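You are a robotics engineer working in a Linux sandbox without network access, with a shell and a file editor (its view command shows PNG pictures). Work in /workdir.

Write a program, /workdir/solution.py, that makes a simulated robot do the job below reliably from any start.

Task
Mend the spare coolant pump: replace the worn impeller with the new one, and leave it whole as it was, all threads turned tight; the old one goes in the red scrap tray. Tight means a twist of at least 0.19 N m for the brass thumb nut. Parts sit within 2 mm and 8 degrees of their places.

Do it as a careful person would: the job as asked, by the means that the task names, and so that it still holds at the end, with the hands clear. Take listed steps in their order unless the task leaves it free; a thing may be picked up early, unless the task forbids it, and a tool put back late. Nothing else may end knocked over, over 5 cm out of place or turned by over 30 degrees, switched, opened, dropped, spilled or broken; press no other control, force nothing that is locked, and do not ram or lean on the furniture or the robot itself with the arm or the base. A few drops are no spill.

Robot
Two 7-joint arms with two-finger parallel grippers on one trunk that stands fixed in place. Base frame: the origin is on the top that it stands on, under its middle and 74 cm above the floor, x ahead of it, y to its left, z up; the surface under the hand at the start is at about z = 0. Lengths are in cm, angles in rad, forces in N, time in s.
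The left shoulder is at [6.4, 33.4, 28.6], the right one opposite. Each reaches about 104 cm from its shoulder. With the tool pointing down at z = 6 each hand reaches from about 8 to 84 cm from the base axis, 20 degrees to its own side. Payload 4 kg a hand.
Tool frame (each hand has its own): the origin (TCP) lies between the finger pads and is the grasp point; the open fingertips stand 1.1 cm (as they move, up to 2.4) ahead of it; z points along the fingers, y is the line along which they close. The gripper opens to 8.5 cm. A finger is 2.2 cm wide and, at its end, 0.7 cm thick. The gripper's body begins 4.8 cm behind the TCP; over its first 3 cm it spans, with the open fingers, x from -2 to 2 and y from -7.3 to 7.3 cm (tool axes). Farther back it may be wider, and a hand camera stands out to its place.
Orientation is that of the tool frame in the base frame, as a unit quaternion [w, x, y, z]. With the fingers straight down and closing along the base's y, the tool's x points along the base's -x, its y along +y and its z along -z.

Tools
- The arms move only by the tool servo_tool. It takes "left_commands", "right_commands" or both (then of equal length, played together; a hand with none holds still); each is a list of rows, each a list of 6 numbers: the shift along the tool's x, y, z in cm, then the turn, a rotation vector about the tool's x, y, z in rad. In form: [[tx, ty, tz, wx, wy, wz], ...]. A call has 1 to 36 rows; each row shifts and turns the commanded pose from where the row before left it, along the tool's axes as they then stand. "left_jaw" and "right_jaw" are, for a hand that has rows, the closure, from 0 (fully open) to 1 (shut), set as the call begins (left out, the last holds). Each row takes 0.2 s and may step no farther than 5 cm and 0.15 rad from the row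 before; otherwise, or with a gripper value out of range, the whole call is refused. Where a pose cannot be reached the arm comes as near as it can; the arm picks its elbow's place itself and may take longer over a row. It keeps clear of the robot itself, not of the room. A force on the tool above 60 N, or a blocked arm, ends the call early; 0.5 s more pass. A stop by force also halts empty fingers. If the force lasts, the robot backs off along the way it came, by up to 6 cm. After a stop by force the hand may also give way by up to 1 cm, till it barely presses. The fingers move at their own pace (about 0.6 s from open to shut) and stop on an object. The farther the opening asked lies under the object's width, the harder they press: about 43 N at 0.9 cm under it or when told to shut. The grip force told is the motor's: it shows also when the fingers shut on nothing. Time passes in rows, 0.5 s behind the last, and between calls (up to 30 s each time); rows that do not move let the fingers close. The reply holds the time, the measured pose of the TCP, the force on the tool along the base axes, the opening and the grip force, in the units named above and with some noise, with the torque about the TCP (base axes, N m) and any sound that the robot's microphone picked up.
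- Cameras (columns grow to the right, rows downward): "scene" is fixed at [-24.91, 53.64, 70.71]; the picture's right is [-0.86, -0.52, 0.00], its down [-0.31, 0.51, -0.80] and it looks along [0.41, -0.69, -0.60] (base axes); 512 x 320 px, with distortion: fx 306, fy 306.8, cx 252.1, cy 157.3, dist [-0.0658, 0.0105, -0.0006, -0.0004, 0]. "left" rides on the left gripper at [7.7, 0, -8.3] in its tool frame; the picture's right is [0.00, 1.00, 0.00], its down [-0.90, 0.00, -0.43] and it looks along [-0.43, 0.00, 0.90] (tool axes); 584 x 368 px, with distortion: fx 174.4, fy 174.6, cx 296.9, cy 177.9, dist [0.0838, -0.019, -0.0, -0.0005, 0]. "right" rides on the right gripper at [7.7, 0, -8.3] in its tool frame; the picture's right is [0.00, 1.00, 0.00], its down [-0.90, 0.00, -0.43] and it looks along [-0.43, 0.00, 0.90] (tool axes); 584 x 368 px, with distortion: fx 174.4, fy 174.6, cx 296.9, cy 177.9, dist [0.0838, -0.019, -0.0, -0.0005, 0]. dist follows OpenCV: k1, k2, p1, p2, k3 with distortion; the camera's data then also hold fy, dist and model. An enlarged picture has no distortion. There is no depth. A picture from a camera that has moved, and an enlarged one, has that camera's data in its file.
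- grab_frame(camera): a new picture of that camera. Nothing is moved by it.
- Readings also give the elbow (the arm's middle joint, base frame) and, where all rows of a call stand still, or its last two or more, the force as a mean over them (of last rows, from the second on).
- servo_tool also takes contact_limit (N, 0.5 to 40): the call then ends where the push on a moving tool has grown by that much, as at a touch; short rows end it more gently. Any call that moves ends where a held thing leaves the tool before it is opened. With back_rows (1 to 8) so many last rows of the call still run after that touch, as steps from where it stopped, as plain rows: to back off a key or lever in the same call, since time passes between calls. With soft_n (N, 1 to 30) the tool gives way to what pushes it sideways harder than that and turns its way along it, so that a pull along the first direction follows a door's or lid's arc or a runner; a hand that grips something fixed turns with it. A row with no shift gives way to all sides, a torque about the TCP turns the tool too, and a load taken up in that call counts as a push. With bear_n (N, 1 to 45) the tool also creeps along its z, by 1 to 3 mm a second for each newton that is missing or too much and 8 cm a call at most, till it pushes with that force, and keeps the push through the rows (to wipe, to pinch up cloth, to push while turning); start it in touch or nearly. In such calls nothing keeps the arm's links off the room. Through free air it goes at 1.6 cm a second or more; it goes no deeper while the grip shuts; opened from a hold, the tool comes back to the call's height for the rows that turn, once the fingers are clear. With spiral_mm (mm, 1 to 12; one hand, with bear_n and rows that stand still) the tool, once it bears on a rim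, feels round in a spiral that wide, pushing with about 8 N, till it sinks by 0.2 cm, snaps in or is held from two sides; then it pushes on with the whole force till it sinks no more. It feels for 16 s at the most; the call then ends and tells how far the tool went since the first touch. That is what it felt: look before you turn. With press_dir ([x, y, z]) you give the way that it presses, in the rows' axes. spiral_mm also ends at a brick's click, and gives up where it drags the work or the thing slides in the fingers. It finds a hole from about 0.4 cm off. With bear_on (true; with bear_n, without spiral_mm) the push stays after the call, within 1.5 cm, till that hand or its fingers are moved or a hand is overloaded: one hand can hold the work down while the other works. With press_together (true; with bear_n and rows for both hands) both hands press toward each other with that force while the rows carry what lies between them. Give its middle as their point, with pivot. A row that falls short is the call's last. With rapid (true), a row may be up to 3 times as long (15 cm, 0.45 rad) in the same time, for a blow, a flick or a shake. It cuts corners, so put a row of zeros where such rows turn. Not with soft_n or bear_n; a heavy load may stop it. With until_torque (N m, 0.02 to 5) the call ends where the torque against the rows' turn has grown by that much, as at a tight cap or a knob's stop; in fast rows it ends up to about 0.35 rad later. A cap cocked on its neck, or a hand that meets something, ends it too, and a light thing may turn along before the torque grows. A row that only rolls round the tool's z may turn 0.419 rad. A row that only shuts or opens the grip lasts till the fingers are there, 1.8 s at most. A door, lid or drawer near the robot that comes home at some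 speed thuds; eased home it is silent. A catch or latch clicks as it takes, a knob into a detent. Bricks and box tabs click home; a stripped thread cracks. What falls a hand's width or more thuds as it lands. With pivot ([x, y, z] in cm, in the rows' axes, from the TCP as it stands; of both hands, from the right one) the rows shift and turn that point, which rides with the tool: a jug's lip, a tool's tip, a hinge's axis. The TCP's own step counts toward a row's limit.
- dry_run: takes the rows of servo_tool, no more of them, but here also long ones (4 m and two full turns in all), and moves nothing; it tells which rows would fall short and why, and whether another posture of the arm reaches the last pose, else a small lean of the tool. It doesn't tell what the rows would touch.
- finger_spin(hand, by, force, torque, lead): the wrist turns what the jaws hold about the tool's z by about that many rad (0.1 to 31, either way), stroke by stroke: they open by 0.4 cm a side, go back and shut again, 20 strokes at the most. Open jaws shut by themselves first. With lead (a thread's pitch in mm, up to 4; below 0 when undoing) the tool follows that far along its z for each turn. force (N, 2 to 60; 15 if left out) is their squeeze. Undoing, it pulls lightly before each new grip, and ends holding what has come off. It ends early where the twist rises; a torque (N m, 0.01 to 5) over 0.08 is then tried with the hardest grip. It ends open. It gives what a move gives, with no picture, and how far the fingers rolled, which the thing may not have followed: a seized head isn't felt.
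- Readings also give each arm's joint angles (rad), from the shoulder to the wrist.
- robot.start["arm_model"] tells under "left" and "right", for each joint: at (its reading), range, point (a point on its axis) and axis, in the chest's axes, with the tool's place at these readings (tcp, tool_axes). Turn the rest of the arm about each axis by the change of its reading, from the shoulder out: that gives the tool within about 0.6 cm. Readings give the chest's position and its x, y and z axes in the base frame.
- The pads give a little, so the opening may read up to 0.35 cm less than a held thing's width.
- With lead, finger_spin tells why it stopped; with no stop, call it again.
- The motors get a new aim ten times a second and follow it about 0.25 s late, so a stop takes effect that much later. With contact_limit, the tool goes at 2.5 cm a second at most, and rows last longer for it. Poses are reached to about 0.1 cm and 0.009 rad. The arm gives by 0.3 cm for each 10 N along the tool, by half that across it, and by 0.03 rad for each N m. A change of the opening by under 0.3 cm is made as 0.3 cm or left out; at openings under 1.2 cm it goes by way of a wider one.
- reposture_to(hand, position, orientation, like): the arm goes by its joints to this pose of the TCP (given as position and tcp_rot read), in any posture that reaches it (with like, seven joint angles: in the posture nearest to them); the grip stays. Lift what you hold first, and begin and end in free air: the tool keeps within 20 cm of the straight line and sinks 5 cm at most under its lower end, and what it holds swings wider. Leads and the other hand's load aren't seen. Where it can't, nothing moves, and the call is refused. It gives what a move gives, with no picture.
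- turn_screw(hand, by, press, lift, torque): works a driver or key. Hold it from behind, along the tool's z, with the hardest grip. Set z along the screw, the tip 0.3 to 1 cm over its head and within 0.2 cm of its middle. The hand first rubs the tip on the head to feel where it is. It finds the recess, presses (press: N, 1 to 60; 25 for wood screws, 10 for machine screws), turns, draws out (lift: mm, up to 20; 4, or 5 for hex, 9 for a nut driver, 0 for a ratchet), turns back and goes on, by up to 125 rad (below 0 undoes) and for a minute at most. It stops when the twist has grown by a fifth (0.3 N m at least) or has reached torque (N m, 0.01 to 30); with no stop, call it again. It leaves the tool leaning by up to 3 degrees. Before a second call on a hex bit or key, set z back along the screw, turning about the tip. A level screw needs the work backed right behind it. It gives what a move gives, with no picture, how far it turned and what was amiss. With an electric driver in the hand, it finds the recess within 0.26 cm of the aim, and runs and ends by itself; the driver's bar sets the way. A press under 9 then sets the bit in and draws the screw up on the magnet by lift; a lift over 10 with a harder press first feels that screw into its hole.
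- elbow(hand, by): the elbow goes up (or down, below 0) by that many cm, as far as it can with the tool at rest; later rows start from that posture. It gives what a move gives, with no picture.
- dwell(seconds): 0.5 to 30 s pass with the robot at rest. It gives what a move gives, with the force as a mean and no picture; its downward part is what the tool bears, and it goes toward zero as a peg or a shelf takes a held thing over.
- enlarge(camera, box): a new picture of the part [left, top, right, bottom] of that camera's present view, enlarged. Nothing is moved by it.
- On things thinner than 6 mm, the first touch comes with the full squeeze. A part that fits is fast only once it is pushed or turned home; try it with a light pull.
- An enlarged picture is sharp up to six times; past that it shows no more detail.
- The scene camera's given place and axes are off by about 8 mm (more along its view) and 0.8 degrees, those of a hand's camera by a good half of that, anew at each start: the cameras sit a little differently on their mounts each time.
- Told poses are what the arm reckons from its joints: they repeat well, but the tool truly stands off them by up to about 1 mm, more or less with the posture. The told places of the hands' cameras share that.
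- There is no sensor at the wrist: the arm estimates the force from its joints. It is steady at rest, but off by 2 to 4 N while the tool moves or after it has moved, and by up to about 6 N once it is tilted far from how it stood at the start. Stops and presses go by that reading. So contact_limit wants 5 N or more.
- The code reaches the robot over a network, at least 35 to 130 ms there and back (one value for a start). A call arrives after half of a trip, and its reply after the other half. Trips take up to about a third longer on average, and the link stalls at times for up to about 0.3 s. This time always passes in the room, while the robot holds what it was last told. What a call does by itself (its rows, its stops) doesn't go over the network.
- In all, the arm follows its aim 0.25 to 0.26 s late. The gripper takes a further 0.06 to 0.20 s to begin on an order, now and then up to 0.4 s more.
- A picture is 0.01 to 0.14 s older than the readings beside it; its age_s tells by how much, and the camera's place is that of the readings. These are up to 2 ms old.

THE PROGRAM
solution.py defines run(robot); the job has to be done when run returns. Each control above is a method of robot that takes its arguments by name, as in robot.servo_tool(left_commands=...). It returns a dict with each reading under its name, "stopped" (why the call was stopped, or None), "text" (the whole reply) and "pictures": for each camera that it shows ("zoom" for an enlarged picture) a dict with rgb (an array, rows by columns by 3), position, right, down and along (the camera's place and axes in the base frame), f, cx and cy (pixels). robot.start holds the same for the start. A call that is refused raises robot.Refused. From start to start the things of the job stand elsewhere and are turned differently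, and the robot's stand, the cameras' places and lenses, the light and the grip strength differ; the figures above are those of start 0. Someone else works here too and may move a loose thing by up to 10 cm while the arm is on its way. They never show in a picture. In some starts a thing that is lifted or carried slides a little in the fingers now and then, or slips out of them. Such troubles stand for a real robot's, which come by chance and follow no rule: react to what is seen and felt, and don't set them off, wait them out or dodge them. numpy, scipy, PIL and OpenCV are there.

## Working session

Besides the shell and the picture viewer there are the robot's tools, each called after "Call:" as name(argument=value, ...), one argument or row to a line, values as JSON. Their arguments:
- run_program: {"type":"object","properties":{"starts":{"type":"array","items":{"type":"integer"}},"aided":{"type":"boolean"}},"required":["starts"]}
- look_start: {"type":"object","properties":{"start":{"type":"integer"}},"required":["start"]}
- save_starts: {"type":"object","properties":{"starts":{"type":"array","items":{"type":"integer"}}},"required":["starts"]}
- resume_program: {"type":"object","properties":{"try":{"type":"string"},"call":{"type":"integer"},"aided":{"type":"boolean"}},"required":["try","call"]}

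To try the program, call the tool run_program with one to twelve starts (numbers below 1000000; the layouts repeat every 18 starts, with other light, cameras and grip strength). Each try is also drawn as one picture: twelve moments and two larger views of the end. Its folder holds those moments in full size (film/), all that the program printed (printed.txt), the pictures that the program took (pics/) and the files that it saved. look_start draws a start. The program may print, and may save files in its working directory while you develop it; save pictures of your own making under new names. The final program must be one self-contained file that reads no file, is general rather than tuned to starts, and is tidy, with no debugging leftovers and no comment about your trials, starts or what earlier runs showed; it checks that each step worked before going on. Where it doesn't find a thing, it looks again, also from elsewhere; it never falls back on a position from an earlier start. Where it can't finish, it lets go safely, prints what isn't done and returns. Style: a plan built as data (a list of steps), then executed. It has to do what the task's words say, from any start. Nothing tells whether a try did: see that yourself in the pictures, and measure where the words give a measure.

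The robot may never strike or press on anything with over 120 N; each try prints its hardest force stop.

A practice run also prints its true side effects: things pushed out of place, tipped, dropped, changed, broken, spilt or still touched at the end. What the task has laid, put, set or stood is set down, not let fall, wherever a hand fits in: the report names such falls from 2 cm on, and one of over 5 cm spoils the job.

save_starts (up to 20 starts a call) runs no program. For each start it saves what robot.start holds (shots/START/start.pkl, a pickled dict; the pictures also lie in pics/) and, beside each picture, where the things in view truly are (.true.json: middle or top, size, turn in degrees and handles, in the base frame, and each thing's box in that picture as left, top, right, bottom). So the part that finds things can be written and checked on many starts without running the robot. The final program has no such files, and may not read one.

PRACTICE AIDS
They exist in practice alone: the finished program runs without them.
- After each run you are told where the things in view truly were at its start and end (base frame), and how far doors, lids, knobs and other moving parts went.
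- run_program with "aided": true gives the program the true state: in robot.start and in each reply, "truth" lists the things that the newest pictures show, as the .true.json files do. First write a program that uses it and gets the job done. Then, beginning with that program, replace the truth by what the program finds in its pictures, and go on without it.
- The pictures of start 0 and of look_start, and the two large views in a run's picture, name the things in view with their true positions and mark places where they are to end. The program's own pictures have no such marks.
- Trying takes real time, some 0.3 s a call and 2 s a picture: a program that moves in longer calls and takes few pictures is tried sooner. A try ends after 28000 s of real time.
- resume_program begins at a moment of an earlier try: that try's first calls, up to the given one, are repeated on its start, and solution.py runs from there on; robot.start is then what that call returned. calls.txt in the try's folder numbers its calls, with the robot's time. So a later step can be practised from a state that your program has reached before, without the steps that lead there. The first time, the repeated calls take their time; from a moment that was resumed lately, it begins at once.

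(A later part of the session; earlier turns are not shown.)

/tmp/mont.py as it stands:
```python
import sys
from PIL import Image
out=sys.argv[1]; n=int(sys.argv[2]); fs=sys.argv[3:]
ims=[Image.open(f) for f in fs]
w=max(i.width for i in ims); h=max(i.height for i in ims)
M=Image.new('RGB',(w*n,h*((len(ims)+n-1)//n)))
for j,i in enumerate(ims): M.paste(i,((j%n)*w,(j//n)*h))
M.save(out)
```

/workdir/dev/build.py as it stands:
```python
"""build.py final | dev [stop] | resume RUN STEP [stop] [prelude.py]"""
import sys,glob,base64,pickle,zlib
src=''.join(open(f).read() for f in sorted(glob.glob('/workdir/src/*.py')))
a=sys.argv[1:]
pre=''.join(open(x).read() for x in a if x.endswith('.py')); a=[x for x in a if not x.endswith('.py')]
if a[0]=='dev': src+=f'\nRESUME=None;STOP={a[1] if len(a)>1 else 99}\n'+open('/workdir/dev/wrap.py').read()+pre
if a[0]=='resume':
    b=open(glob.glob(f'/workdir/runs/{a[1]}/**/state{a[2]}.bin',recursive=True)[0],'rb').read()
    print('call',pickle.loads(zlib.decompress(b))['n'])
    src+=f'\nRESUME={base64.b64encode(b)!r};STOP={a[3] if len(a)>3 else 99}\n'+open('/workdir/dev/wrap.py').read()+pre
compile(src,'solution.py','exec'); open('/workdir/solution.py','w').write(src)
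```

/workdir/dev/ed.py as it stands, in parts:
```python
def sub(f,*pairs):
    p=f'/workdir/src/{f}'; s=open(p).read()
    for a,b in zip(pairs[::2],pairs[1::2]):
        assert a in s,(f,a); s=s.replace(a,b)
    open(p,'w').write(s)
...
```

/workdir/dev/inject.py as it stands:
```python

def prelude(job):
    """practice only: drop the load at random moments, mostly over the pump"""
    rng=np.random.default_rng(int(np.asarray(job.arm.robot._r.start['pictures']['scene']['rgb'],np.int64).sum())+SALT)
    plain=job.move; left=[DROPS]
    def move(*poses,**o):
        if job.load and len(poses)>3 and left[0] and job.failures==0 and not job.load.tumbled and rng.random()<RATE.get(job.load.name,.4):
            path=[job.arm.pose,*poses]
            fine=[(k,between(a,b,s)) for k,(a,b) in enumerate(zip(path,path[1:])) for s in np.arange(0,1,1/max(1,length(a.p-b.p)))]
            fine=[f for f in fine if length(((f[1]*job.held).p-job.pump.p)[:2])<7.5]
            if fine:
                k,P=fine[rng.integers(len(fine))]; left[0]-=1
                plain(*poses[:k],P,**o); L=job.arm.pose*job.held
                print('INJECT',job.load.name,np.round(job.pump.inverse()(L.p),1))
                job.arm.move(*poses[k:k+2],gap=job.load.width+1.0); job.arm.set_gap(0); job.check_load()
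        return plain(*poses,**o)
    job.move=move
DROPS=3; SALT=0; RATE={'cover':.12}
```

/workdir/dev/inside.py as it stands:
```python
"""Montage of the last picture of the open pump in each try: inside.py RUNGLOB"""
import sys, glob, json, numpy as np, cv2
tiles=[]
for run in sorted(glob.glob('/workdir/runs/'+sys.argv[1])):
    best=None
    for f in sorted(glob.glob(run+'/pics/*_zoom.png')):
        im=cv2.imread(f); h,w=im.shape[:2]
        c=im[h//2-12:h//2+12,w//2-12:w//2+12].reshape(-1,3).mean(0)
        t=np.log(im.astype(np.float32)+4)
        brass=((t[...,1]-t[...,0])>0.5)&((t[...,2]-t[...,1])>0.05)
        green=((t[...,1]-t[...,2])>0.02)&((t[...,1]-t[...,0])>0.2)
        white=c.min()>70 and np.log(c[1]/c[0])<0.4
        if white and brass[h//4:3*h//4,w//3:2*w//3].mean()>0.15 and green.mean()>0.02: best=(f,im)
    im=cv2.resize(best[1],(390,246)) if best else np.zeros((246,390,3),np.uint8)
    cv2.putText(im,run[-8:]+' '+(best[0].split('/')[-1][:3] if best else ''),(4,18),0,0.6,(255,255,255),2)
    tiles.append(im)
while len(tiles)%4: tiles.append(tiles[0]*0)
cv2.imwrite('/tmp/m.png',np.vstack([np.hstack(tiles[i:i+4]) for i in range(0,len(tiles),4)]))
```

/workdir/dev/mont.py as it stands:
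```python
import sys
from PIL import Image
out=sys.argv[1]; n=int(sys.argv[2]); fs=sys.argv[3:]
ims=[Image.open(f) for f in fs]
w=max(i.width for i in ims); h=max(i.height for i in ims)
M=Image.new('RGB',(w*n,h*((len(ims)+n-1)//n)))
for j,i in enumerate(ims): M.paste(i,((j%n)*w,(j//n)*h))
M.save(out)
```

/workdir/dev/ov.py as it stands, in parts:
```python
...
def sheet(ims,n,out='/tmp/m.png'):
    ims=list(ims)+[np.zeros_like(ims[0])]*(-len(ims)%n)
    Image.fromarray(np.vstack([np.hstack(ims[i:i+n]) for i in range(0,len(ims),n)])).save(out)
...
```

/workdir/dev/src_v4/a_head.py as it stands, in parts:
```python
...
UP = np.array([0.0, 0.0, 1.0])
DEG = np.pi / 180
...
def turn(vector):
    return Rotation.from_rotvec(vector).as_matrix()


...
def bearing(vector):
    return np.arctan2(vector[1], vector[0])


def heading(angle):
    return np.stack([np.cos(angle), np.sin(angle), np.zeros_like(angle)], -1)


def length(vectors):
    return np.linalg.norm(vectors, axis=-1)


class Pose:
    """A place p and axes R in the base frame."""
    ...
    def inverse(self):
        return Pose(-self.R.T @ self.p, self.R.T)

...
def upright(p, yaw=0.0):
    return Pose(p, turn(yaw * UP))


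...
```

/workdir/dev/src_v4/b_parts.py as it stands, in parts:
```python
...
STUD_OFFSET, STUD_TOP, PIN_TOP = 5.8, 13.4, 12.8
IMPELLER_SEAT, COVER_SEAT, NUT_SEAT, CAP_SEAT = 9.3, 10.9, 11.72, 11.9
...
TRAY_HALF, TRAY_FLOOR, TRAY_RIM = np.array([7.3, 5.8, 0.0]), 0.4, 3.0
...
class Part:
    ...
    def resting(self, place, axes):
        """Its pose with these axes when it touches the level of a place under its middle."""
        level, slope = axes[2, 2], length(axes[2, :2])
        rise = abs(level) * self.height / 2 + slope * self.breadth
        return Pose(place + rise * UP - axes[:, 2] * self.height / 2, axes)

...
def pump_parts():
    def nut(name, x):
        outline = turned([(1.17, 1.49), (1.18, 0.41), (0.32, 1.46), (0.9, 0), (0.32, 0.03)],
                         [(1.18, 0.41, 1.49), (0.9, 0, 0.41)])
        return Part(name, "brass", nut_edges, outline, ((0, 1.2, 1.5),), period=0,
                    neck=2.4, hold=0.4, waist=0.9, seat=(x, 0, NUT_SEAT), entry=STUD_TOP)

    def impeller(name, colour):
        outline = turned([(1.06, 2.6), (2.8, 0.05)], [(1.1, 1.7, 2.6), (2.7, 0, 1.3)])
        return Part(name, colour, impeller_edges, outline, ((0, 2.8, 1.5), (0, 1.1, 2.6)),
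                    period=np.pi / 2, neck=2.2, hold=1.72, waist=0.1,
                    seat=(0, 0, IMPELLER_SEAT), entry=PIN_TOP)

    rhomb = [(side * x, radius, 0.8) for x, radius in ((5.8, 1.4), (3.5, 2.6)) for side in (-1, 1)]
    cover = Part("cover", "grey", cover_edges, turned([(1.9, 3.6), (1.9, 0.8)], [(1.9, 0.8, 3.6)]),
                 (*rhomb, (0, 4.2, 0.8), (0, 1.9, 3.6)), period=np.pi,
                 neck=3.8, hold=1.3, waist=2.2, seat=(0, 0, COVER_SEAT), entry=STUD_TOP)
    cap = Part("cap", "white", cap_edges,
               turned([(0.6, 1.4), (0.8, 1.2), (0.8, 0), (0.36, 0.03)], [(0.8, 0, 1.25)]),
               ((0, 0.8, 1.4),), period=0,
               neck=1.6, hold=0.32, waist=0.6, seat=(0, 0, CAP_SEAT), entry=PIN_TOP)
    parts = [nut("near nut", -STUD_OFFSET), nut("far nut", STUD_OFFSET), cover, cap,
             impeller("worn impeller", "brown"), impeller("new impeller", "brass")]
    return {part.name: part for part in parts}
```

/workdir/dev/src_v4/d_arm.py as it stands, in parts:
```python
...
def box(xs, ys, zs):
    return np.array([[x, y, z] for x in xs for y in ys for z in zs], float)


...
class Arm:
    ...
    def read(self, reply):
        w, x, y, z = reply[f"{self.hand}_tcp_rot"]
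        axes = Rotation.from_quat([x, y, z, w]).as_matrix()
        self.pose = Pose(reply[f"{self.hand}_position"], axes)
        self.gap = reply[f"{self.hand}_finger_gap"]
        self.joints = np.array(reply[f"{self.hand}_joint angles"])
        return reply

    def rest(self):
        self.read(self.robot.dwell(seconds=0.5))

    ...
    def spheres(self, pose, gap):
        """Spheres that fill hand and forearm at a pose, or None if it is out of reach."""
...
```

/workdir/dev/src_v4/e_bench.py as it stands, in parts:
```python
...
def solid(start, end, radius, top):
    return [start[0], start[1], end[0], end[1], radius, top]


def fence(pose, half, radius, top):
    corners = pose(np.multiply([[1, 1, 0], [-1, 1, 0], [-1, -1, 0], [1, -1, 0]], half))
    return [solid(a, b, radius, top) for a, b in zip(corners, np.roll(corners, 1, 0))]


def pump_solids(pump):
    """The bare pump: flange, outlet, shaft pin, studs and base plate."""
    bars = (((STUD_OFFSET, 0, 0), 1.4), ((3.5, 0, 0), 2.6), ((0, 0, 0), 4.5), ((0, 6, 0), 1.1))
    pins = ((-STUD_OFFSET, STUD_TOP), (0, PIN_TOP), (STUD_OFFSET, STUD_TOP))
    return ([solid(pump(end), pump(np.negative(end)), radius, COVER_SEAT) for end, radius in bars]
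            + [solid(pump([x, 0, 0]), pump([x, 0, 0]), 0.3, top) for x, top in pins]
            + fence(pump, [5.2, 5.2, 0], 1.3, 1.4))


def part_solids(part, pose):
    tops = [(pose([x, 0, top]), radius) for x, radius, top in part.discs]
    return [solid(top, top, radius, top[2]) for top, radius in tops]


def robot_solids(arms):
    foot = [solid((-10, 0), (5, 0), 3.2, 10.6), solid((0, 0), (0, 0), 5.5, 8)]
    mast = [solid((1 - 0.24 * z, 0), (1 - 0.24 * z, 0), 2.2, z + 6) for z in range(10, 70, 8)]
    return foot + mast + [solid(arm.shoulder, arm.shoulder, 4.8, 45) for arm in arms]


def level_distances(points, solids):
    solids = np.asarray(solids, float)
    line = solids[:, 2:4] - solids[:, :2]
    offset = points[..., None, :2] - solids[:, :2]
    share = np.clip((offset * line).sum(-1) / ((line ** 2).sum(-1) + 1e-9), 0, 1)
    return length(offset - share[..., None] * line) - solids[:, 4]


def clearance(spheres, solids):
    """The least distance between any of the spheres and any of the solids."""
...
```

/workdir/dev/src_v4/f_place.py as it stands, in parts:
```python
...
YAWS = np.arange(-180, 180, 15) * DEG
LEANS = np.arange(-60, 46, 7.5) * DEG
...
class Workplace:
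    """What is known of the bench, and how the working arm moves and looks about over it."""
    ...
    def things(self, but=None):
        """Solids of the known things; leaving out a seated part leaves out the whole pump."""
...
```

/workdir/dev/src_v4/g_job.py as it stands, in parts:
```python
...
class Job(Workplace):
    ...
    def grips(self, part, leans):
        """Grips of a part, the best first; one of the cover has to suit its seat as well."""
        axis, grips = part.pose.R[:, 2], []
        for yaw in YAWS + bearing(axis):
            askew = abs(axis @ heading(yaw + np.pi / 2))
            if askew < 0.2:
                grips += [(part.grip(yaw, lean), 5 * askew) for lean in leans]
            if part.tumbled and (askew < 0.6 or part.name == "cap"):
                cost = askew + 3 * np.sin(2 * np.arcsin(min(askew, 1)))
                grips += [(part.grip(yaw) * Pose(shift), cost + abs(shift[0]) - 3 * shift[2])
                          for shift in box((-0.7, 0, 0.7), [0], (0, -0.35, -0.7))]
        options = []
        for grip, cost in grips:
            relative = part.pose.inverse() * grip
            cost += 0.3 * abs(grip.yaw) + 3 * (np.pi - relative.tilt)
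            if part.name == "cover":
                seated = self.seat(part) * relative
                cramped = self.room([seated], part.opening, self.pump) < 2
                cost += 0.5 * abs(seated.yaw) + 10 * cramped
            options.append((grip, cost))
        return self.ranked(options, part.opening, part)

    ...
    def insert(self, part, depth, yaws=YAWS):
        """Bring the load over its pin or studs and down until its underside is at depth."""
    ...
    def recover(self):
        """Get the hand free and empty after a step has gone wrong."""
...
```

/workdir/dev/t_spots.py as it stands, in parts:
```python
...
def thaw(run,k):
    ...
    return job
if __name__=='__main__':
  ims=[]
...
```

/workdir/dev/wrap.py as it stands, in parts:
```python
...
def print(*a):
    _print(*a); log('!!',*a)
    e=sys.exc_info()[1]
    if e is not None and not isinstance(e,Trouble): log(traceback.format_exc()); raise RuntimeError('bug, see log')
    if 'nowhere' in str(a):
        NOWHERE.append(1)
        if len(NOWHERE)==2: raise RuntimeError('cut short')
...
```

View /tmp/m.png

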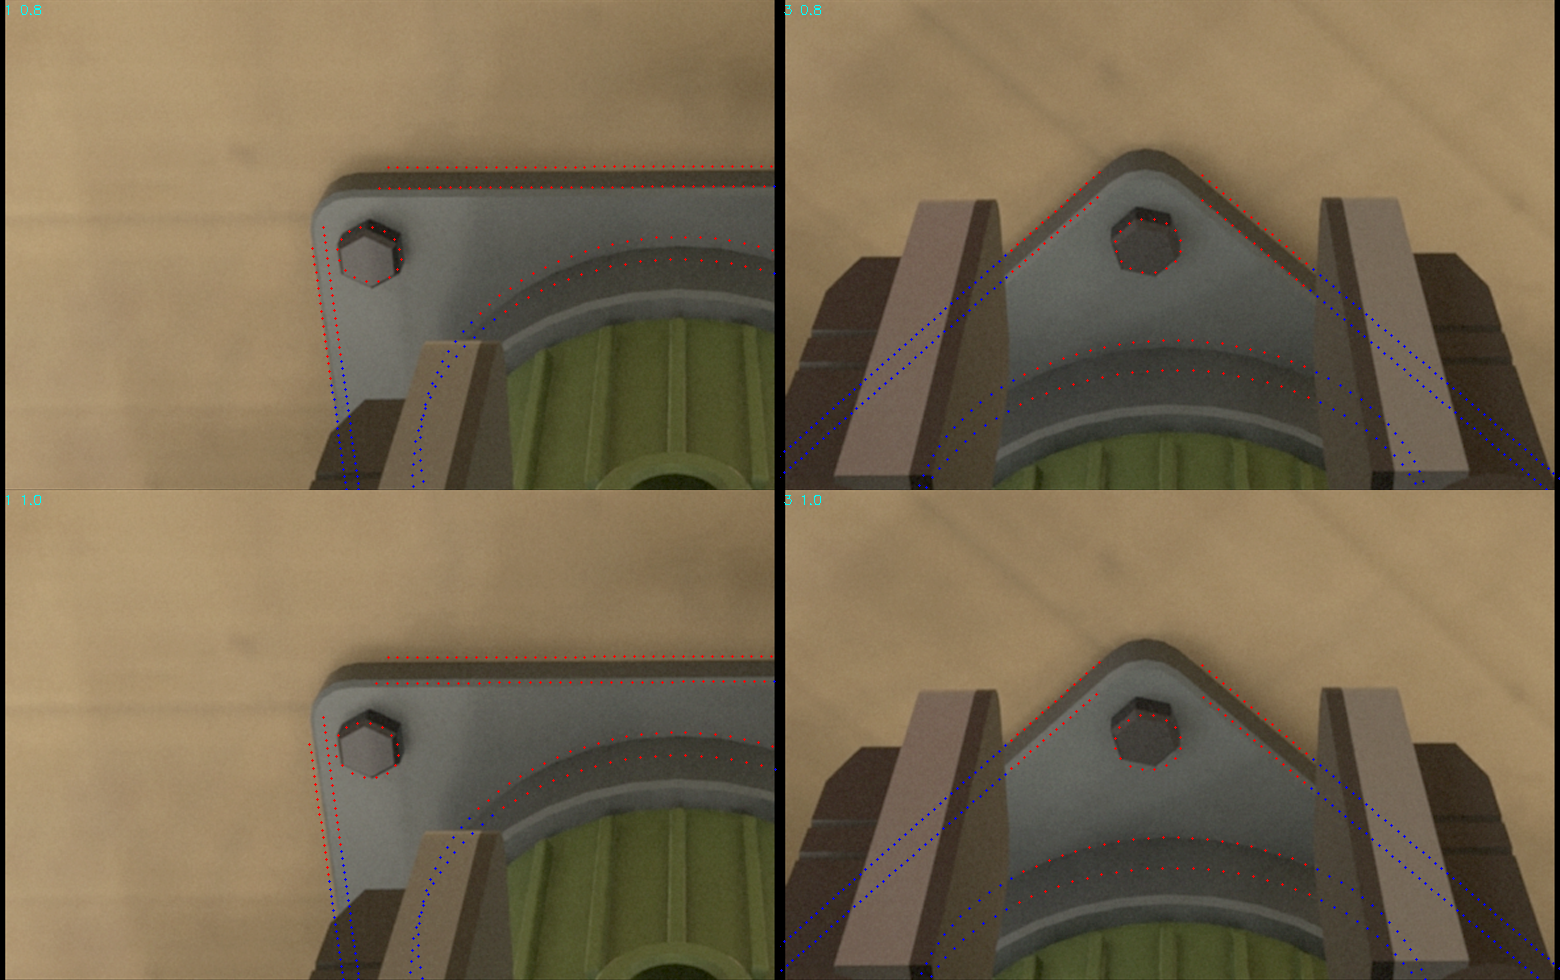

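```bash
cd /workdir; nproc; cat > dev/t_cover.py <<'E'
"""Map of the landing spots at which a fallen part has a grip: t_cover.py PART RUN..."""
exec(open('/workdir/dev/t_spots.py').read().split("if __name__")[0])
from multiprocessing import Pool
import time
name=sys.argv[1]; runs=sys.argv[2:]; J={r:thaw(r,4) for r in runs}
G=np.arange(-15,15.1,1.5)
def cell(a):
    run,att,x,y=a; job=J[run]; part=job.parts[name]; rng=np.random.default_rng(int(x*100+y*7+5000))
    p=job.pump.p+[x,y,0]; l=job.pump.inverse()(p); r=part.breadth
    if length(l)<5+r or level_distances(p,[solid((0,0),(0,0),5,1)]+robot_solids(job.arms)[-2:]).min()<r: return -1
    on=abs(l[0])<6.5 and abs(l[1])<6
    if not on and abs(l[0])<6.5+r and abs(l[1])<6+r: return -1
    if level_distances(p,fence(job.tray,TRAY_HALF,.3,3)+(part_solids(job.parts['new impeller'],job.parts['new impeller'].pose) if name!='new impeller' else [])).min()<r: return -1
    part.pose=part.resting(p+on*0.9*UP,turn(att*DEG*heading(np.array(rng.random()*6.28)))); part.lost=False; part.tumbled=bool(att>10 or on)
    return len(job.grips(part,LEANS))
if __name__=='__main__':
    ims=[]; t=time.time()
    with Pool() as P:
        for run in runs:
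            for att in (2,90,178):
                R=np.array(P.map(cell,[(run,att,x,y) for x in G for y in G])).reshape(len(G),len(G))
                im=np.zeros(R.shape+(3,),np.uint8); im[R==0]=(220,40,40); im[R>0]=(200,200,40); im[R>3]=(40,160,40)
                im=cv2.resize(np.ascontiguousarray(im[::-1,::-1]),None,fx=10,fy=10,interpolation=cv2.INTER_NEAREST); im=np.pad(im,((16,2),(2,2),(0,0)))
                cv2.putText(im,f'{run[-3:]} t{att} none {(R==0).sum()}/{(R>=0).sum()}',(3,12),0,.45,(255,255,255),1); ims.append(im)
    sheet(ims,6,'/tmp/c.png'); print(time.time()-t)
E
OMP_NUM_THREADS=1 python3 dev/t_cover.py 'near nut' 039_start130 039_start132 039_start137 039_start136
```

```text
2
Still running in the background as job /tmp/bash_jobs.1000/c80bf6e60b8c (pid 9233).
```

View /tmp/c.png

```text
The path /tmp/c.png does not exist. Please provide a valid path.
```

```bash
cd /workdir; kill -- -$(cat /tmp/bash_jobs.1000/c80bf6e60b8c/pid); python3 - <<'E'
f='/workdir/dev/t_cover.py'; s=open(f).read()
s=s.replace("G=np.arange(-15,15.1,1.5)","""G=np.arange(-13.5,13.6,1.5)
def quick(self,options,gap,but=None):
    found=[]; sol=self.things(but)+self.strangers
    for k in np.random.default_rng(0).permutation(len(options)):
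        pose=options[k][0]; s=self.arm.spheres(pose,gap)
        if s is not None and clearance(s,sol)>0.05 and RANKED(self,[options[k]],gap,but): found.append(pose)
        if len(found)>3: break
    return found
RANKED=Workplace.ranked; Workplace.ranked=quick""")
open(f,'w').write(s)
E
OMP_NUM_THREADS=1 timeout 560 python3 dev/t_cover.py 'near nut' 039_start130 039_start132 039_start137 039_start136
```

```text
87.0491681098938bash: kill: (-9233) - No such process
```

View /tmp/c.png

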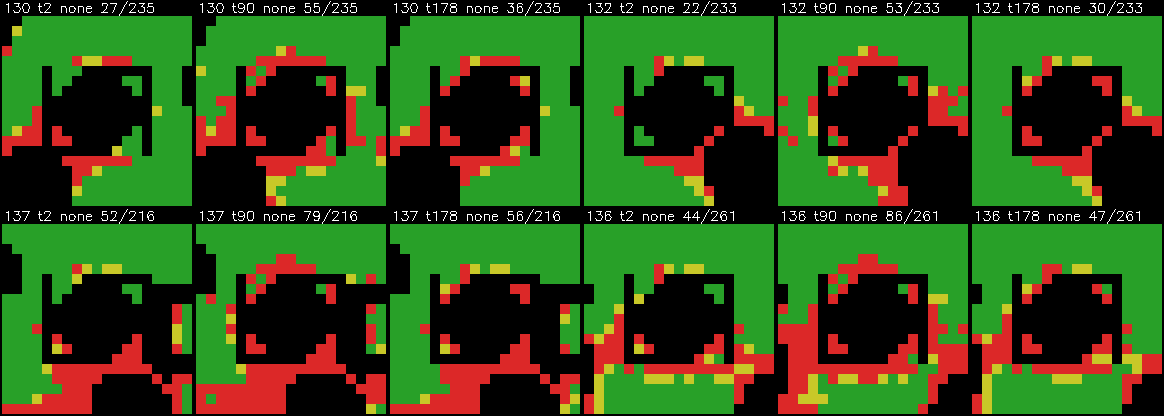

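```bash
cd /workdir; cat dev/ed.py; python3 - <<'E'
import sys; sys.path.insert(0,'dev')
def sub(f,a,b):
    p='/workdir/src/'+f; s=open(p).read(); assert s.count(a)==1,(f,a,s.count(a)); open(p,'w').write(s.replace(a,b))
sub('e_bench.py','''    """The bare pump: flange, outlet, shaft pin, studs and base plate."""
    bars = (((STUD_OFFSET, 0, 0), 1.4), ((3.5, 0, 0), 2.6), ((0, 0, 0), 4.5), ((0, 6, 0), 1.1))
    pins = ((-STUD_OFFSET, STUD_TOP), (0, PIN_TOP), (STUD_OFFSET, STUD_TOP))
    return ([solid(pump(end), pump(np.negative(end)), radius, COVER_SEAT) for end, radius in bars]
            + [solid(pump([x, 0, 0]), pump([x, 0, 0]), 0.3, top) for x, top in pins]
            + fence(pump, [5.2, 5.2, 0], 1.3, 1.4))
''','''    """The bare pump: flange and outlet, shaft pin, foot, studs, bolts and base plate."""
    bars = (((STUD_OFFSET, 0, 0), 1.4), ((3.5, 0, 0), 2.6), ((0, 0, 0), 4.5), ((0, 6, 0), 1.1))
    posts = [(0, 0, 0.3, PIN_TOP), (0, 0, 4.9, 2.6)]
    posts += [(x, 0, 0.3, STUD_TOP) for x in (-STUD_OFFSET, STUD_OFFSET)]
    posts += [(x, y, 0.6, 1.3) for x in (-5.4, 5.4) for y in (-4.85, 4.85)]
    return ([solid(pump(end), pump(np.negative(end)), radius, COVER_SEAT) for end, radius in bars]
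            + [solid(pump([x, y, 0]), pump([x, y, 0]), radius, top) for x, y, radius, top in posts]
            + fence(pump, [5.55, 4.9, 0], 1.0, 0.85))
''')
sub('g_job.py','''        for yaw in YAWS + bearing(axis):
            askew = abs(axis @ heading(yaw + np.pi / 2))
            if askew < 0.2:
                grips += [(part.grip(yaw, lean), 5 * askew) for lean in leans]
            if part.tumbled and (askew < 0.6 or part.name == "cap"):
                cost = askew + 3 * np.sin(2 * np.arcsin(min(askew, 1)))
                grips += [(part.grip(yaw) * Pose(shift), cost + abs(shift[0]) - 3 * shift[2])
                          for shift in box((-0.7, 0, 0.7), [0], (0, -0.35, -0.7))]
''','''        for yaw, lean in product(YAWS + bearing(axis), leans):
            grip, askew = part.grip(yaw, lean), abs(axis @ heading(yaw + np.pi / 2))
            if askew < 0.2:
                grips.append((grip, 5 * askew))
            if part.tumbled and (askew < 0.6 or part.name == "cap"):
                cost = askew + 3 * np.sin(2 * np.arcsin(min(askew, 1))) + 2 * bool(lean)
                grips += [(grip * Pose(shift), cost + abs(shift[0]) - 3 * shift[2])
                          for shift in box((-0.7, 0, 0.7), [0], (0, -0.35, -0.7))]
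''')
E
OMP_NUM_THREADS=1 timeout 570 python3 dev/t_cover.py 'near nut' 039_start130 039_start132 039_start137 039_start136
```

```text
def sub(f,*pairs):
    p=f'/workdir/src/{f}'; s=open(p).read()
    for a,b in zip(pairs[::2],pairs[1::2]):
        assert a in s,(f,a); s=s.replace(a,b)
    open(p,'w').write(s)
def cut(f,a,b,new):
    """replace from marker a up to (not including) marker b"""
    p=f'/workdir/src/{f}'; s=open(p).read(); i=s.index(a); j=s.index(b,i) if b else len(s)
    open(p,'w').write(s[:i]+new+s[j:])
196.01348328590393
```

View /tmp/c.png

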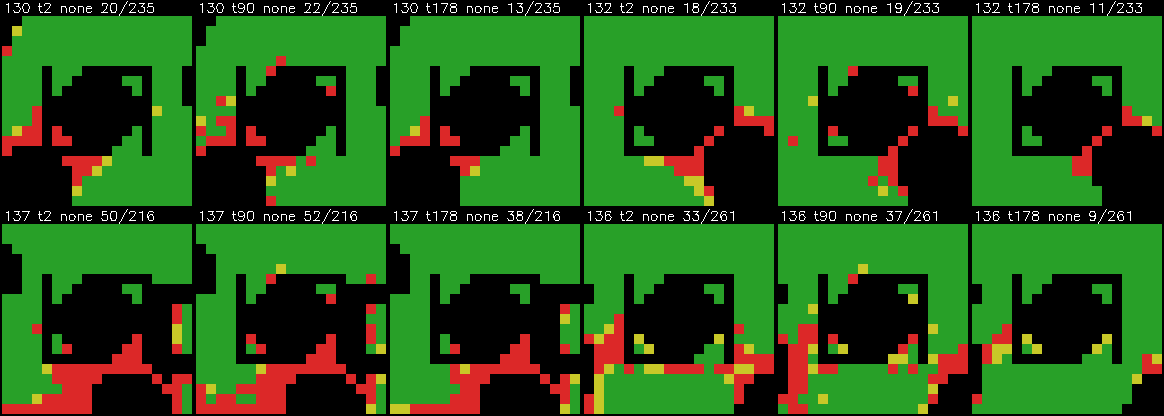

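```bash
cd /workdir; python3 dev/inside.py '041*'; cp /tmp/m.png /tmp/in.png; ls runs/041_start213/pics | grep png | tail -32 | tr '\n' ' '; echo; ls runs/041_start221/pics | grep png | tail -12 | tr '\n' ' '
```

```text
170_right.png 176_zoom.png 185_zoom.png 188_right.png 193_zoom.png 201_zoom.png 204_right.png 207_right.png 215_zoom.png 218_right.png 222_zoom.png 230_zoom.png 236_zoom.png 240_zoom.png 248_zoom.png 254_zoom.png 256_zoom.png 264_zoom.png 270_zoom.png 279_zoom.png 287_zoom.png 291_right.png 296_zoom.png 301_zoom.png 309_zoom.png 316_zoom.png 320_zoom.png 327_zoom.png 384_zoom.png 388_zoom.png 395_zoom.png 448_zoom.png 
246_zoom.png 248_zoom.png 257_zoom.png 261_zoom.png 269_zoom.png 275_zoom.png 279_zoom.png 287_zoom.png 338_zoom.png 342_zoom.png 350_zoom.png 400_zoom.png 
```

View /tmp/in.png

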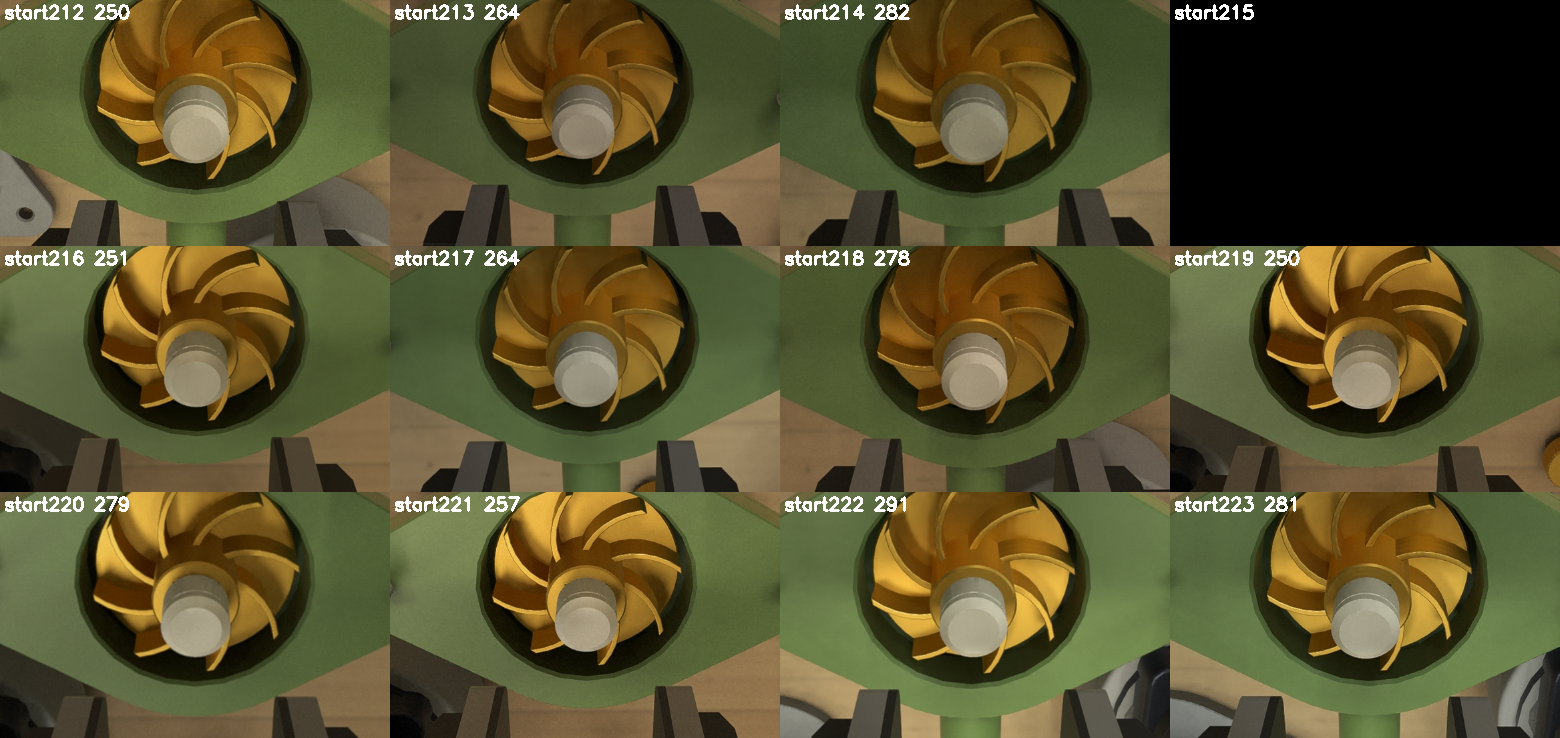

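```bash
cd /workdir; P=runs/041_start213/pics; Q=runs/041_start221/pics; python3 dev/mont.py /tmp/m.png 3 $P/279_zoom.png $P/287_zoom.png $P/309_zoom.png $P/316_zoom.png $Q/338_zoom.png $Q/400_zoom.png; cat $P/279_zoom.json $P/287_zoom.json $P/309_zoom.json; grep -n enlarge runs/041_start213/calls.txt | tail -14 | tr '\n' ';'
```

```text
{"position": [21.45, 15.0, 25.91], "right": [0.0019, -1.0, 0.0058], "down": [-0.9035, 0.0008, 0.4285], "along": [-0.4285, -0.006, -0.9035], "f": 374.4, "cx": 293.3, "cy": 120.9, "age_s": 0.126}{"position": [21.67, 15.32, 25.71], "right": [0.0492, -0.9988, 0.0109], "down": [-0.8993, -0.0396, 0.4354], "along": [-0.4345, -0.0311, -0.9001], "f": 376.6, "cx": 288.5, "cy": 119.4, "age_s": 0.133}{"position": [21.67, 14.91, 26.19], "right": [0.0108, -0.9999, -0.0034], "down": [-0.9029, -0.0112, 0.4296], "along": [-0.4297, -0.0016, -0.903], "f": 376.4, "cx": 288.5, "cy": 121.6, "age_s": 0.121}228:228 457.8 s enlarge;233:233 470.7 s enlarge;241:241 494.5 s enlarge;248:248 522.3 s enlarge;257:257 546.7 s enlarge;261:261 549.1 s enlarge;269:269 572.1 s enlarge;275:275 581.5 s enlarge;279:279 585.5 s enlarge;286:286 594.5 s enlarge;339:339 734.6 s enlarge;343:343 739.8 s enlarge;350:350 748.6 s enlarge;400:400 891.3 s enlarge;
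```

View /tmp/m.png

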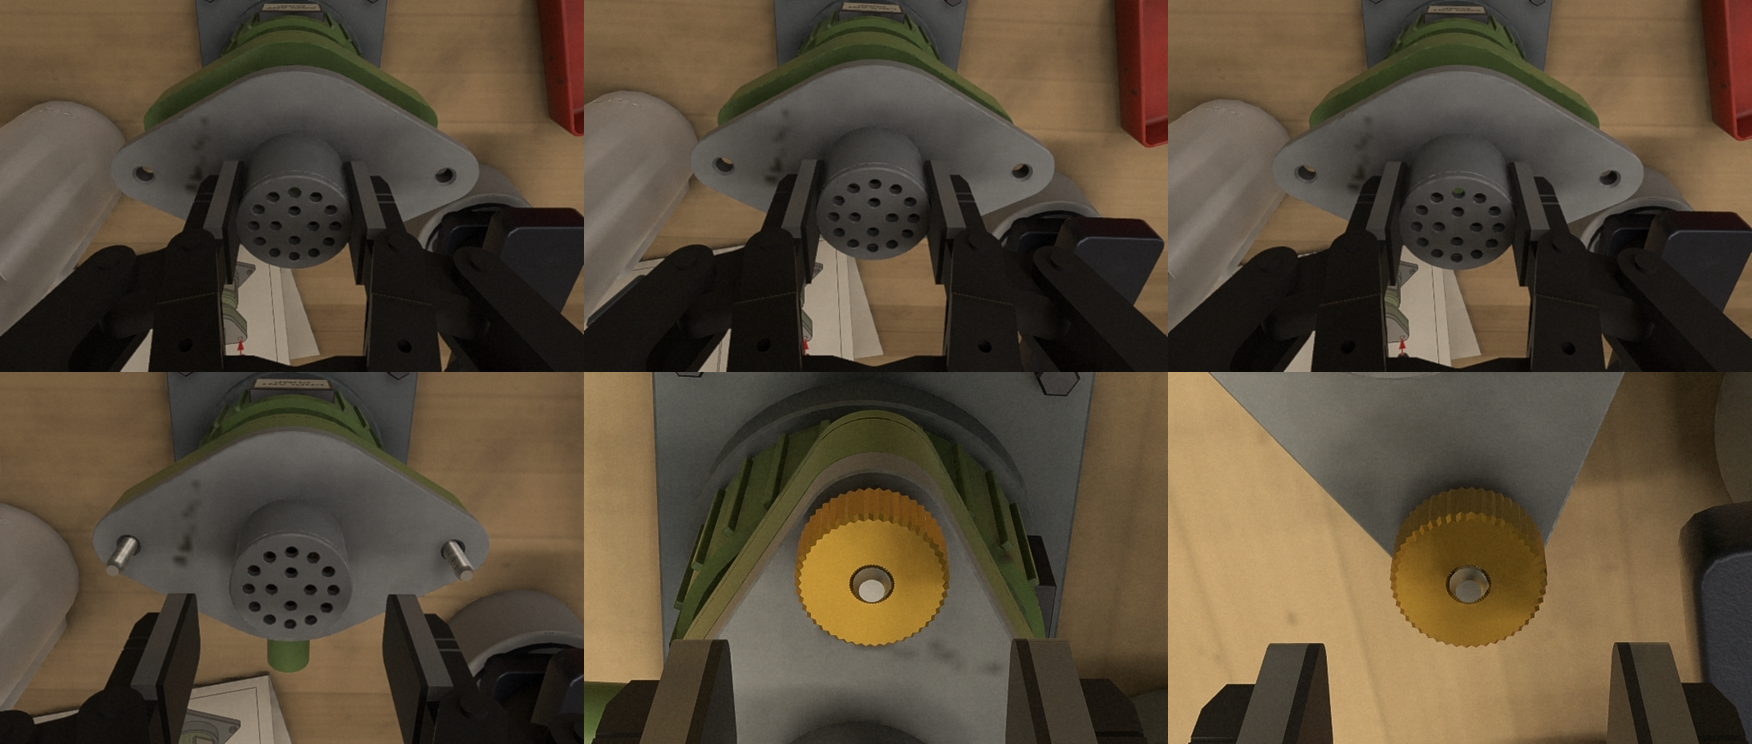

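```bash
cd /workdir; cmp solution.py dev/final_v4.py && echo "solution.py = final_v4"; diff -r src dev/src_v4; ls runs | tail -4
```

```text
solution.py = final_v4
diff -r src/e_bench.py dev/src_v4/e_bench.py
16c16
<     """The bare pump: flange and outlet, shaft pin, foot, studs, bolts and base plate."""
---
>     """The bare pump: flange, outlet, shaft pin, studs and base plate."""
18,20c18
<     posts = [(0, 0, 0.3, PIN_TOP), (0, 0, 4.9, 2.6)]
<     posts += [(x, 0, 0.3, STUD_TOP) for x in (-STUD_OFFSET, STUD_OFFSET)]
<     posts += [(x, y, 0.6, 1.3) for x in (-5.4, 5.4) for y in (-4.85, 4.85)]
---
>     pins = ((-STUD_OFFSET, STUD_TOP), (0, PIN_TOP), (STUD_OFFSET, STUD_TOP))
22,23c20,21
<             + [solid(pump([x, y, 0]), pump([x, y, 0]), radius, top) for x, y, radius, top in posts]
<             + fence(pump, [5.55, 4.9, 0], 1.0, 0.85))
---
>             + [solid(pump([x, 0, 0]), pump([x, 0, 0]), 0.3, top) for x, top in pins]
>             + fence(pump, [5.2, 5.2, 0], 1.3, 1.4))
diff -r src/g_job.py dev/src_v4/g_job.py
55,56c55,56
<         for yaw, lean in product(YAWS + bearing(axis), leans):
<             grip, askew = part.grip(yaw, lean), abs(axis @ heading(yaw + np.pi / 2))
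---
>         for yaw in YAWS + bearing(axis):
>             askew = abs(axis @ heading(yaw + np.pi / 2))
58c58
<                 grips.append((grip, 5 * askew))
---
>                 grips += [(part.grip(yaw, lean), 5 * askew) for lean in leans]
60,61c60,61
<                 cost = askew + 3 * np.sin(2 * np.arcsin(min(askew, 1))) + 2 * bool(lean)
<                 grips += [(grip * Pose(shift), cost + abs(shift[0]) - 3 * shift[2])
---
>                 cost = askew + 3 * np.sin(2 * np.arcsin(min(askew, 1)))
>                 grips += [(part.grip(yaw) * Pose(shift), cost + abs(shift[0]) - 3 * shift[2])
041_start221
041_start222
041_start223
042_start130
```

```bash
cd /workdir; python3 - <<'E'
exec(open('/workdir/dev/ed.py').read())
sub('g_job.py','''        """Grips of a part, the best first; one of the cover has to suit its seat as well."""
        axis, grips = part.pose.R[:, 2], []
''','''        """Grips of a part, the best first; one of the cover has to suit its seat as well.

        A part that lies awkwardly may also be gripped askew, off its middle or less deep.
        """
        axis, grips = part.pose.R[:, 2], []
        awkward = part.tumbled or self.failures > 1 and len(leans) > 1
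''','if part.tumbled and (askew < 0.6','if awkward and (askew < 0.6')
E
cat > dev/p6.py <<'E'

def prelude(job):
    """take up a try of the final build at the moment when the near nut has slipped"""
    job.arm.rest(); job.arm.aim=job.arm.pose
    nut=job.parts['near nut']; nut.pose=upright(job.arm.pose.p-2.7*UP); nut.lost=nut.tumbled=True
    job.recover()
E
python3 dev/build.py dev 4
```

```text
(no output)
```

Call:
run_program(
  starts=[215],
  aided=true,
)

```text
start 215: the program ran to its end; ended at 50 s after 43 calls; force stops 0; side effects: none; picture: runs/043_start215/film.png
truly, at the start (base frame, cm): new impeller middle [17.5, 19.6, 1.3], turned 158.0 degrees; pump cover middle [13.8, 5.0, 12.7], turned 90.0 degrees; brass thumb nut middle [13.8, -0.8, 12.5], turned 90.0 degrees; brass thumb nut middle [13.8, 10.8, 12.5], turned 90.0 degrees; red scrap tray top [17.8, -18.5, 0.4], turned 72.0 degrees; red scrap tray middle [17.8, -18.5, 1.5], turned 72.0 degrees
truly, at the end (base frame, cm): new impeller middle [17.5, 19.6, 1.3], turned 158.0 degrees; pump cover middle [13.8, 5.0, 12.7], turned 90.0 degrees; brass thumb nut middle [13.8, -0.8, 12.5], turned 90.0 degrees; brass thumb nut middle [13.8, 10.8, 12.5], turned 90.0 degrees; worn impeller middle [13.8, 5.0, 10.6], turned 90.0 degrees; red scrap tray top [17.8, -18.5, 0.4], turned 72.0 degrees
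done
```

```bash
cd /workdir; python3 dev/build.py resume 043_start215 4 5 dev/p6.py
```

```text
call 43
```

Call:
resume_program(
  try="041_start215",
  call=76,
  aided=true,
)

```text
start 215: the program ran to its end; ended at 297 s after 67 calls; force stops 0; side effects: none; picture: runs/044_start215/film.png
truly, at the start (base frame, cm): new impeller middle [17.5, 19.6, 1.3], turned 158.0 degrees; pump cover middle [13.8, 5.0, 12.7], turned 90.0 degrees; brass thumb nut middle [13.8, -0.8, 12.5], turned 90.0 degrees; brass thumb nut middle [13.8, 10.8, 12.5], turned 90.0 degrees; red scrap tray top [17.8, -18.5, 0.4], turned 72.0 degrees; red scrap tray middle [17.8, -18.5, 1.5], turned 72.0 degrees
truly, at the end (base frame, cm): new impeller middle [17.5, 19.6, 1.3], turned 158.0 degrees; pump cover middle [13.8, 5.0, 12.7], turned 90.0 degrees; brass thumb nut middle [25.5, -3.0, 0.8], turned -170.0 degrees; brass thumb nut middle [13.8, 10.8, 12.5], turned 90.0 degrees; red scrap tray top [17.8, -18.5, 0.4], turned 72.0 degrees; red scrap tray middle [17.8, -18.5, 1.5], turned 72.0 degrees
done
```

```bash
cd /workdir; cp dev/final_v4.py solution.py; grep -v "enlarge\|grab_frame" runs/044_start215/log.txt | sed 's/  */ /g; s/ servo//' | cut -c1-175
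```

```text
 #45 t158.7 r 1 [16.39 -4.37 15.72] y172.4 t0.2 F [ 0.3 0.8 -0.6] g 1.28 0 e68 
 #46 t161.5 r 11 [16.37 -4.37 20.65] y172.4 t0.2 F [-0.9 0.6 -1.8] g 1.28 0 e70 
== step 4 unscrew the near nut at call 46 t 161.5 cpu 0
 #48 t167.7 r 26 [16.37 -4.34 26.99] y0.1 t0.1 F [-0.6 1.3 -2.4] g 1.28 0 e71 
 any 1 near nut [17.79 -0.54 1.34] t159 sup 0.62
 #53 t172.7 r 6 [18.87 -0.24 15.25] y0.2 t0.2 F [ 0.3 0. -1.2] g 1.28 0 e68 
 #57 t178.3 r 17 [18.97 -0.25 15.22] y89.8 t0.3 F [-1.5 1.2 -0.9] g 1.28 0 e67 
 any 2 near nut [17.98 -0.61 2.05] t159 sup 0.67
 examine near nut [17.82 -0.5 0.5 ] -> [17.98 -0.61 2.05] t159 b22 true [([17.9, -0.7, 1.9], 107.0, 158), ([13.8, 10.8, 12.5], 90.0, 0)]
 #61 t197.6 r 29 [19.47 -0.84 7.24] y171.5 t60.2 F [-0.9 1.7 -1. ] g 3.67 0 e30 
 #62 t200.1 r 9 [19.55 -0.82 3.4 ] y171.5 t60.1 F [-1.2 1.3 -0.9] g 3.67 0 e28 
 #63 t201.1 r 1 [19.55 -0.83 3.41] y171.3 t60.0 F [-1.4 1.1 -0.6] g 2.55 39 e28 
 #64 t202.3 r 3 [19.54 -0.83 4.41] y171.3 t60.0 F [-1.8 0.7 -3.4] g 2.55 38 e29 
 carry near nut 10 (-6,-4,4) (-6,-4,7) (-7,-5,6) (-9,-6,6) (-10,-7,6) (-11,-8,6) (-11,-8,6) rows 6
 #66 t207.7 r 15 [21.75 -6.23 7.93] y-160.7 t11.1 F [-0.7 2. -1.2] g 2.55 39 e61 
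 #68 t213.4 r 26 [21.82 -6.22 3.26] y-160.7 t10.9 F [-1.1 0.4 -0.8] g 2.53 38 e57 ['stopped in row 25 (right hand): the force on the tool changed by as much as was asked; the 
 #69 t214.5 r 1 [21.82 -6.22 3.25] y-160.7 t10.9 F [-0.7 0.6 -1.5] g 3.67 0 e57 
 #70 t215.7 r 3 [21.78 -6.27 7.28] y-160.7 t11.1 F [-1.3 1.9 -3.3] g 3.67 0 e60 
 #72 t223.3 r 33 [21.76 -6.33 27.03] y-0.1 t0.4 F [-0.2 0.2 -2.4] g 3.67 0 e70 
 any 1 near nut [22.6 -5.97 1.01] t90 sup 0.62
 #77 t228.4 r 6 [22.52 -5.85 9.54] y0.0 t0.1 F [ 0.4 0.6 -0.3] g 3.67 0 e66 
 #81 t234.8 r 21 [22.42 -5.88 9.45] y90.2 t0.1 F [-0.7 1.5 0.2] g 3.67 0 e65 
 any 2 near nut [22.67 -5.96 1.29] t91 sup 0.76
 examine near nut [22.56 -5.91 0.5 ] -> [22.67 -5.96 1.29] t91 b28 true [([22.6, -6.0, 1.3], 118.0, 90), ([13.8, 10.8, 12.5], 90.0, 0)]
 #85 t251.3 r 27 [23.76 -5.35 6.92] y27.7 t45.1 F [-0.4 0.2 -0.6] g 3.67 0 e50 
 #86 t253.7 r 9 [23.73 -5.4 3. ] y27.7 t44.9 F [-1. -0.2 -0.6] g 3.67 0 e48 
 #87 t254.7 r 1 [23.73 -5.4 3.01] y27.7 t44.9 F [-1. -0.3 -0.1] g 2.49 39 e48 
 #88 t255.9 r 3 [23.76 -5.44 4.06] y27.7 t44.9 F [-1.5 0.5 -3. ] g 2.49 38 e48 
 carry near nut 10 (-11,-8,2) (-11,-8,7) (-11,-9,6) (-11,-9,6) (-11,-10,6) (-11,-10,5) (-11,-11,5) (-10,-11,5) (-10,-11,5) (-10,-12,5) (-9,-12,5) (-9,-12,5) (-9,-12,5) (-8,-12
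 #90 t264.6 r 31 [26.51 -4.42 6.71] y125.4 t46.1 F [-0.8 1.6 -1.3] g 2.49 39 e36 
 #92 t269.9 r 26 [26.52 -4.47 2.46] y125.1 t46.3 F [-0.6 2.2 -0.4] g 2.49 39 e33 ['stopped in row 22 (right hand): the force on the tool changed by as much as was asked; the c
 #93 t270.9 r 1 [26.52 -4.47 2.45] y125.1 t46.3 F [-1.3 2.2 -0.6] g 3.67 0 e33 
 #94 t272.1 r 3 [26.55 -4.51 6.4 ] y125.2 t46.2 F [-1. 1.9 -2.6] g 3.67 0 e36 
 #96 t277.9 r 23 [25.61 -2.95 26.95] y-0.0 t0.2 F [-0.9 1.2 -0.9] g 3.67 0 e69 
 #99 t284.0 r 25 [25.56 -3. 26.98] y164.9 t0.2 F [-0.2 1.8 -0.8] g 3.67 0 e59 
 any 1 near nut [25.6 -3.05 0.56] t1 sup 0.89
 #104 t289.1 r 6 [25.55 -3.05 9.51] y164.9 t0.3 F [-0.5 0.1 -0.5] g 3.67 0 e52 
 #108 t295.6 r 21 [25.63 -3.01 9.45] y75.2 t0.3 F [-0.2 2.3 -1.8] g 3.67 0 e61 
 any 2 near nut [25.44 -2.99 0.82] t2 sup 0.76
 examine near nut [25.66 -3.07 0.5 ] -> [25.44 -2.99 0.82] t2 b-26 true [([25.5, -3.0, 0.8], -170.0, 0), ([13.8, 10.8, 12.5], 90.0, 0)]
!! done
```

```bash
cd /workdir; sed 's/if length(((f\[1\]\*job.held).p-job.pump.p)\[:2\])<7.5/if (f[1]*job.held).p[2]>9/; s/DROPS=3; SALT=0; RATE={.cover.:.12}/DROPS=3; SALT=5; RATE={"cover":.25}/' dev/inject.py > dev/inject2.py; diff dev/inject.py dev/inject2.py; python3 dev/build.py dev 15 dev/inject2.py
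```

```text
10c10
<             fine=[f for f in fine if length(((f[1]*job.held).p-job.pump.p)[:2])<7.5]
---
>             fine=[f for f in fine if (f[1]*job.held).p[2]>9]
18c18
< DROPS=3; SALT=0; RATE={'cover':.12}
---
> DROPS=3; SALT=5; RATE={"cover":.25}
```

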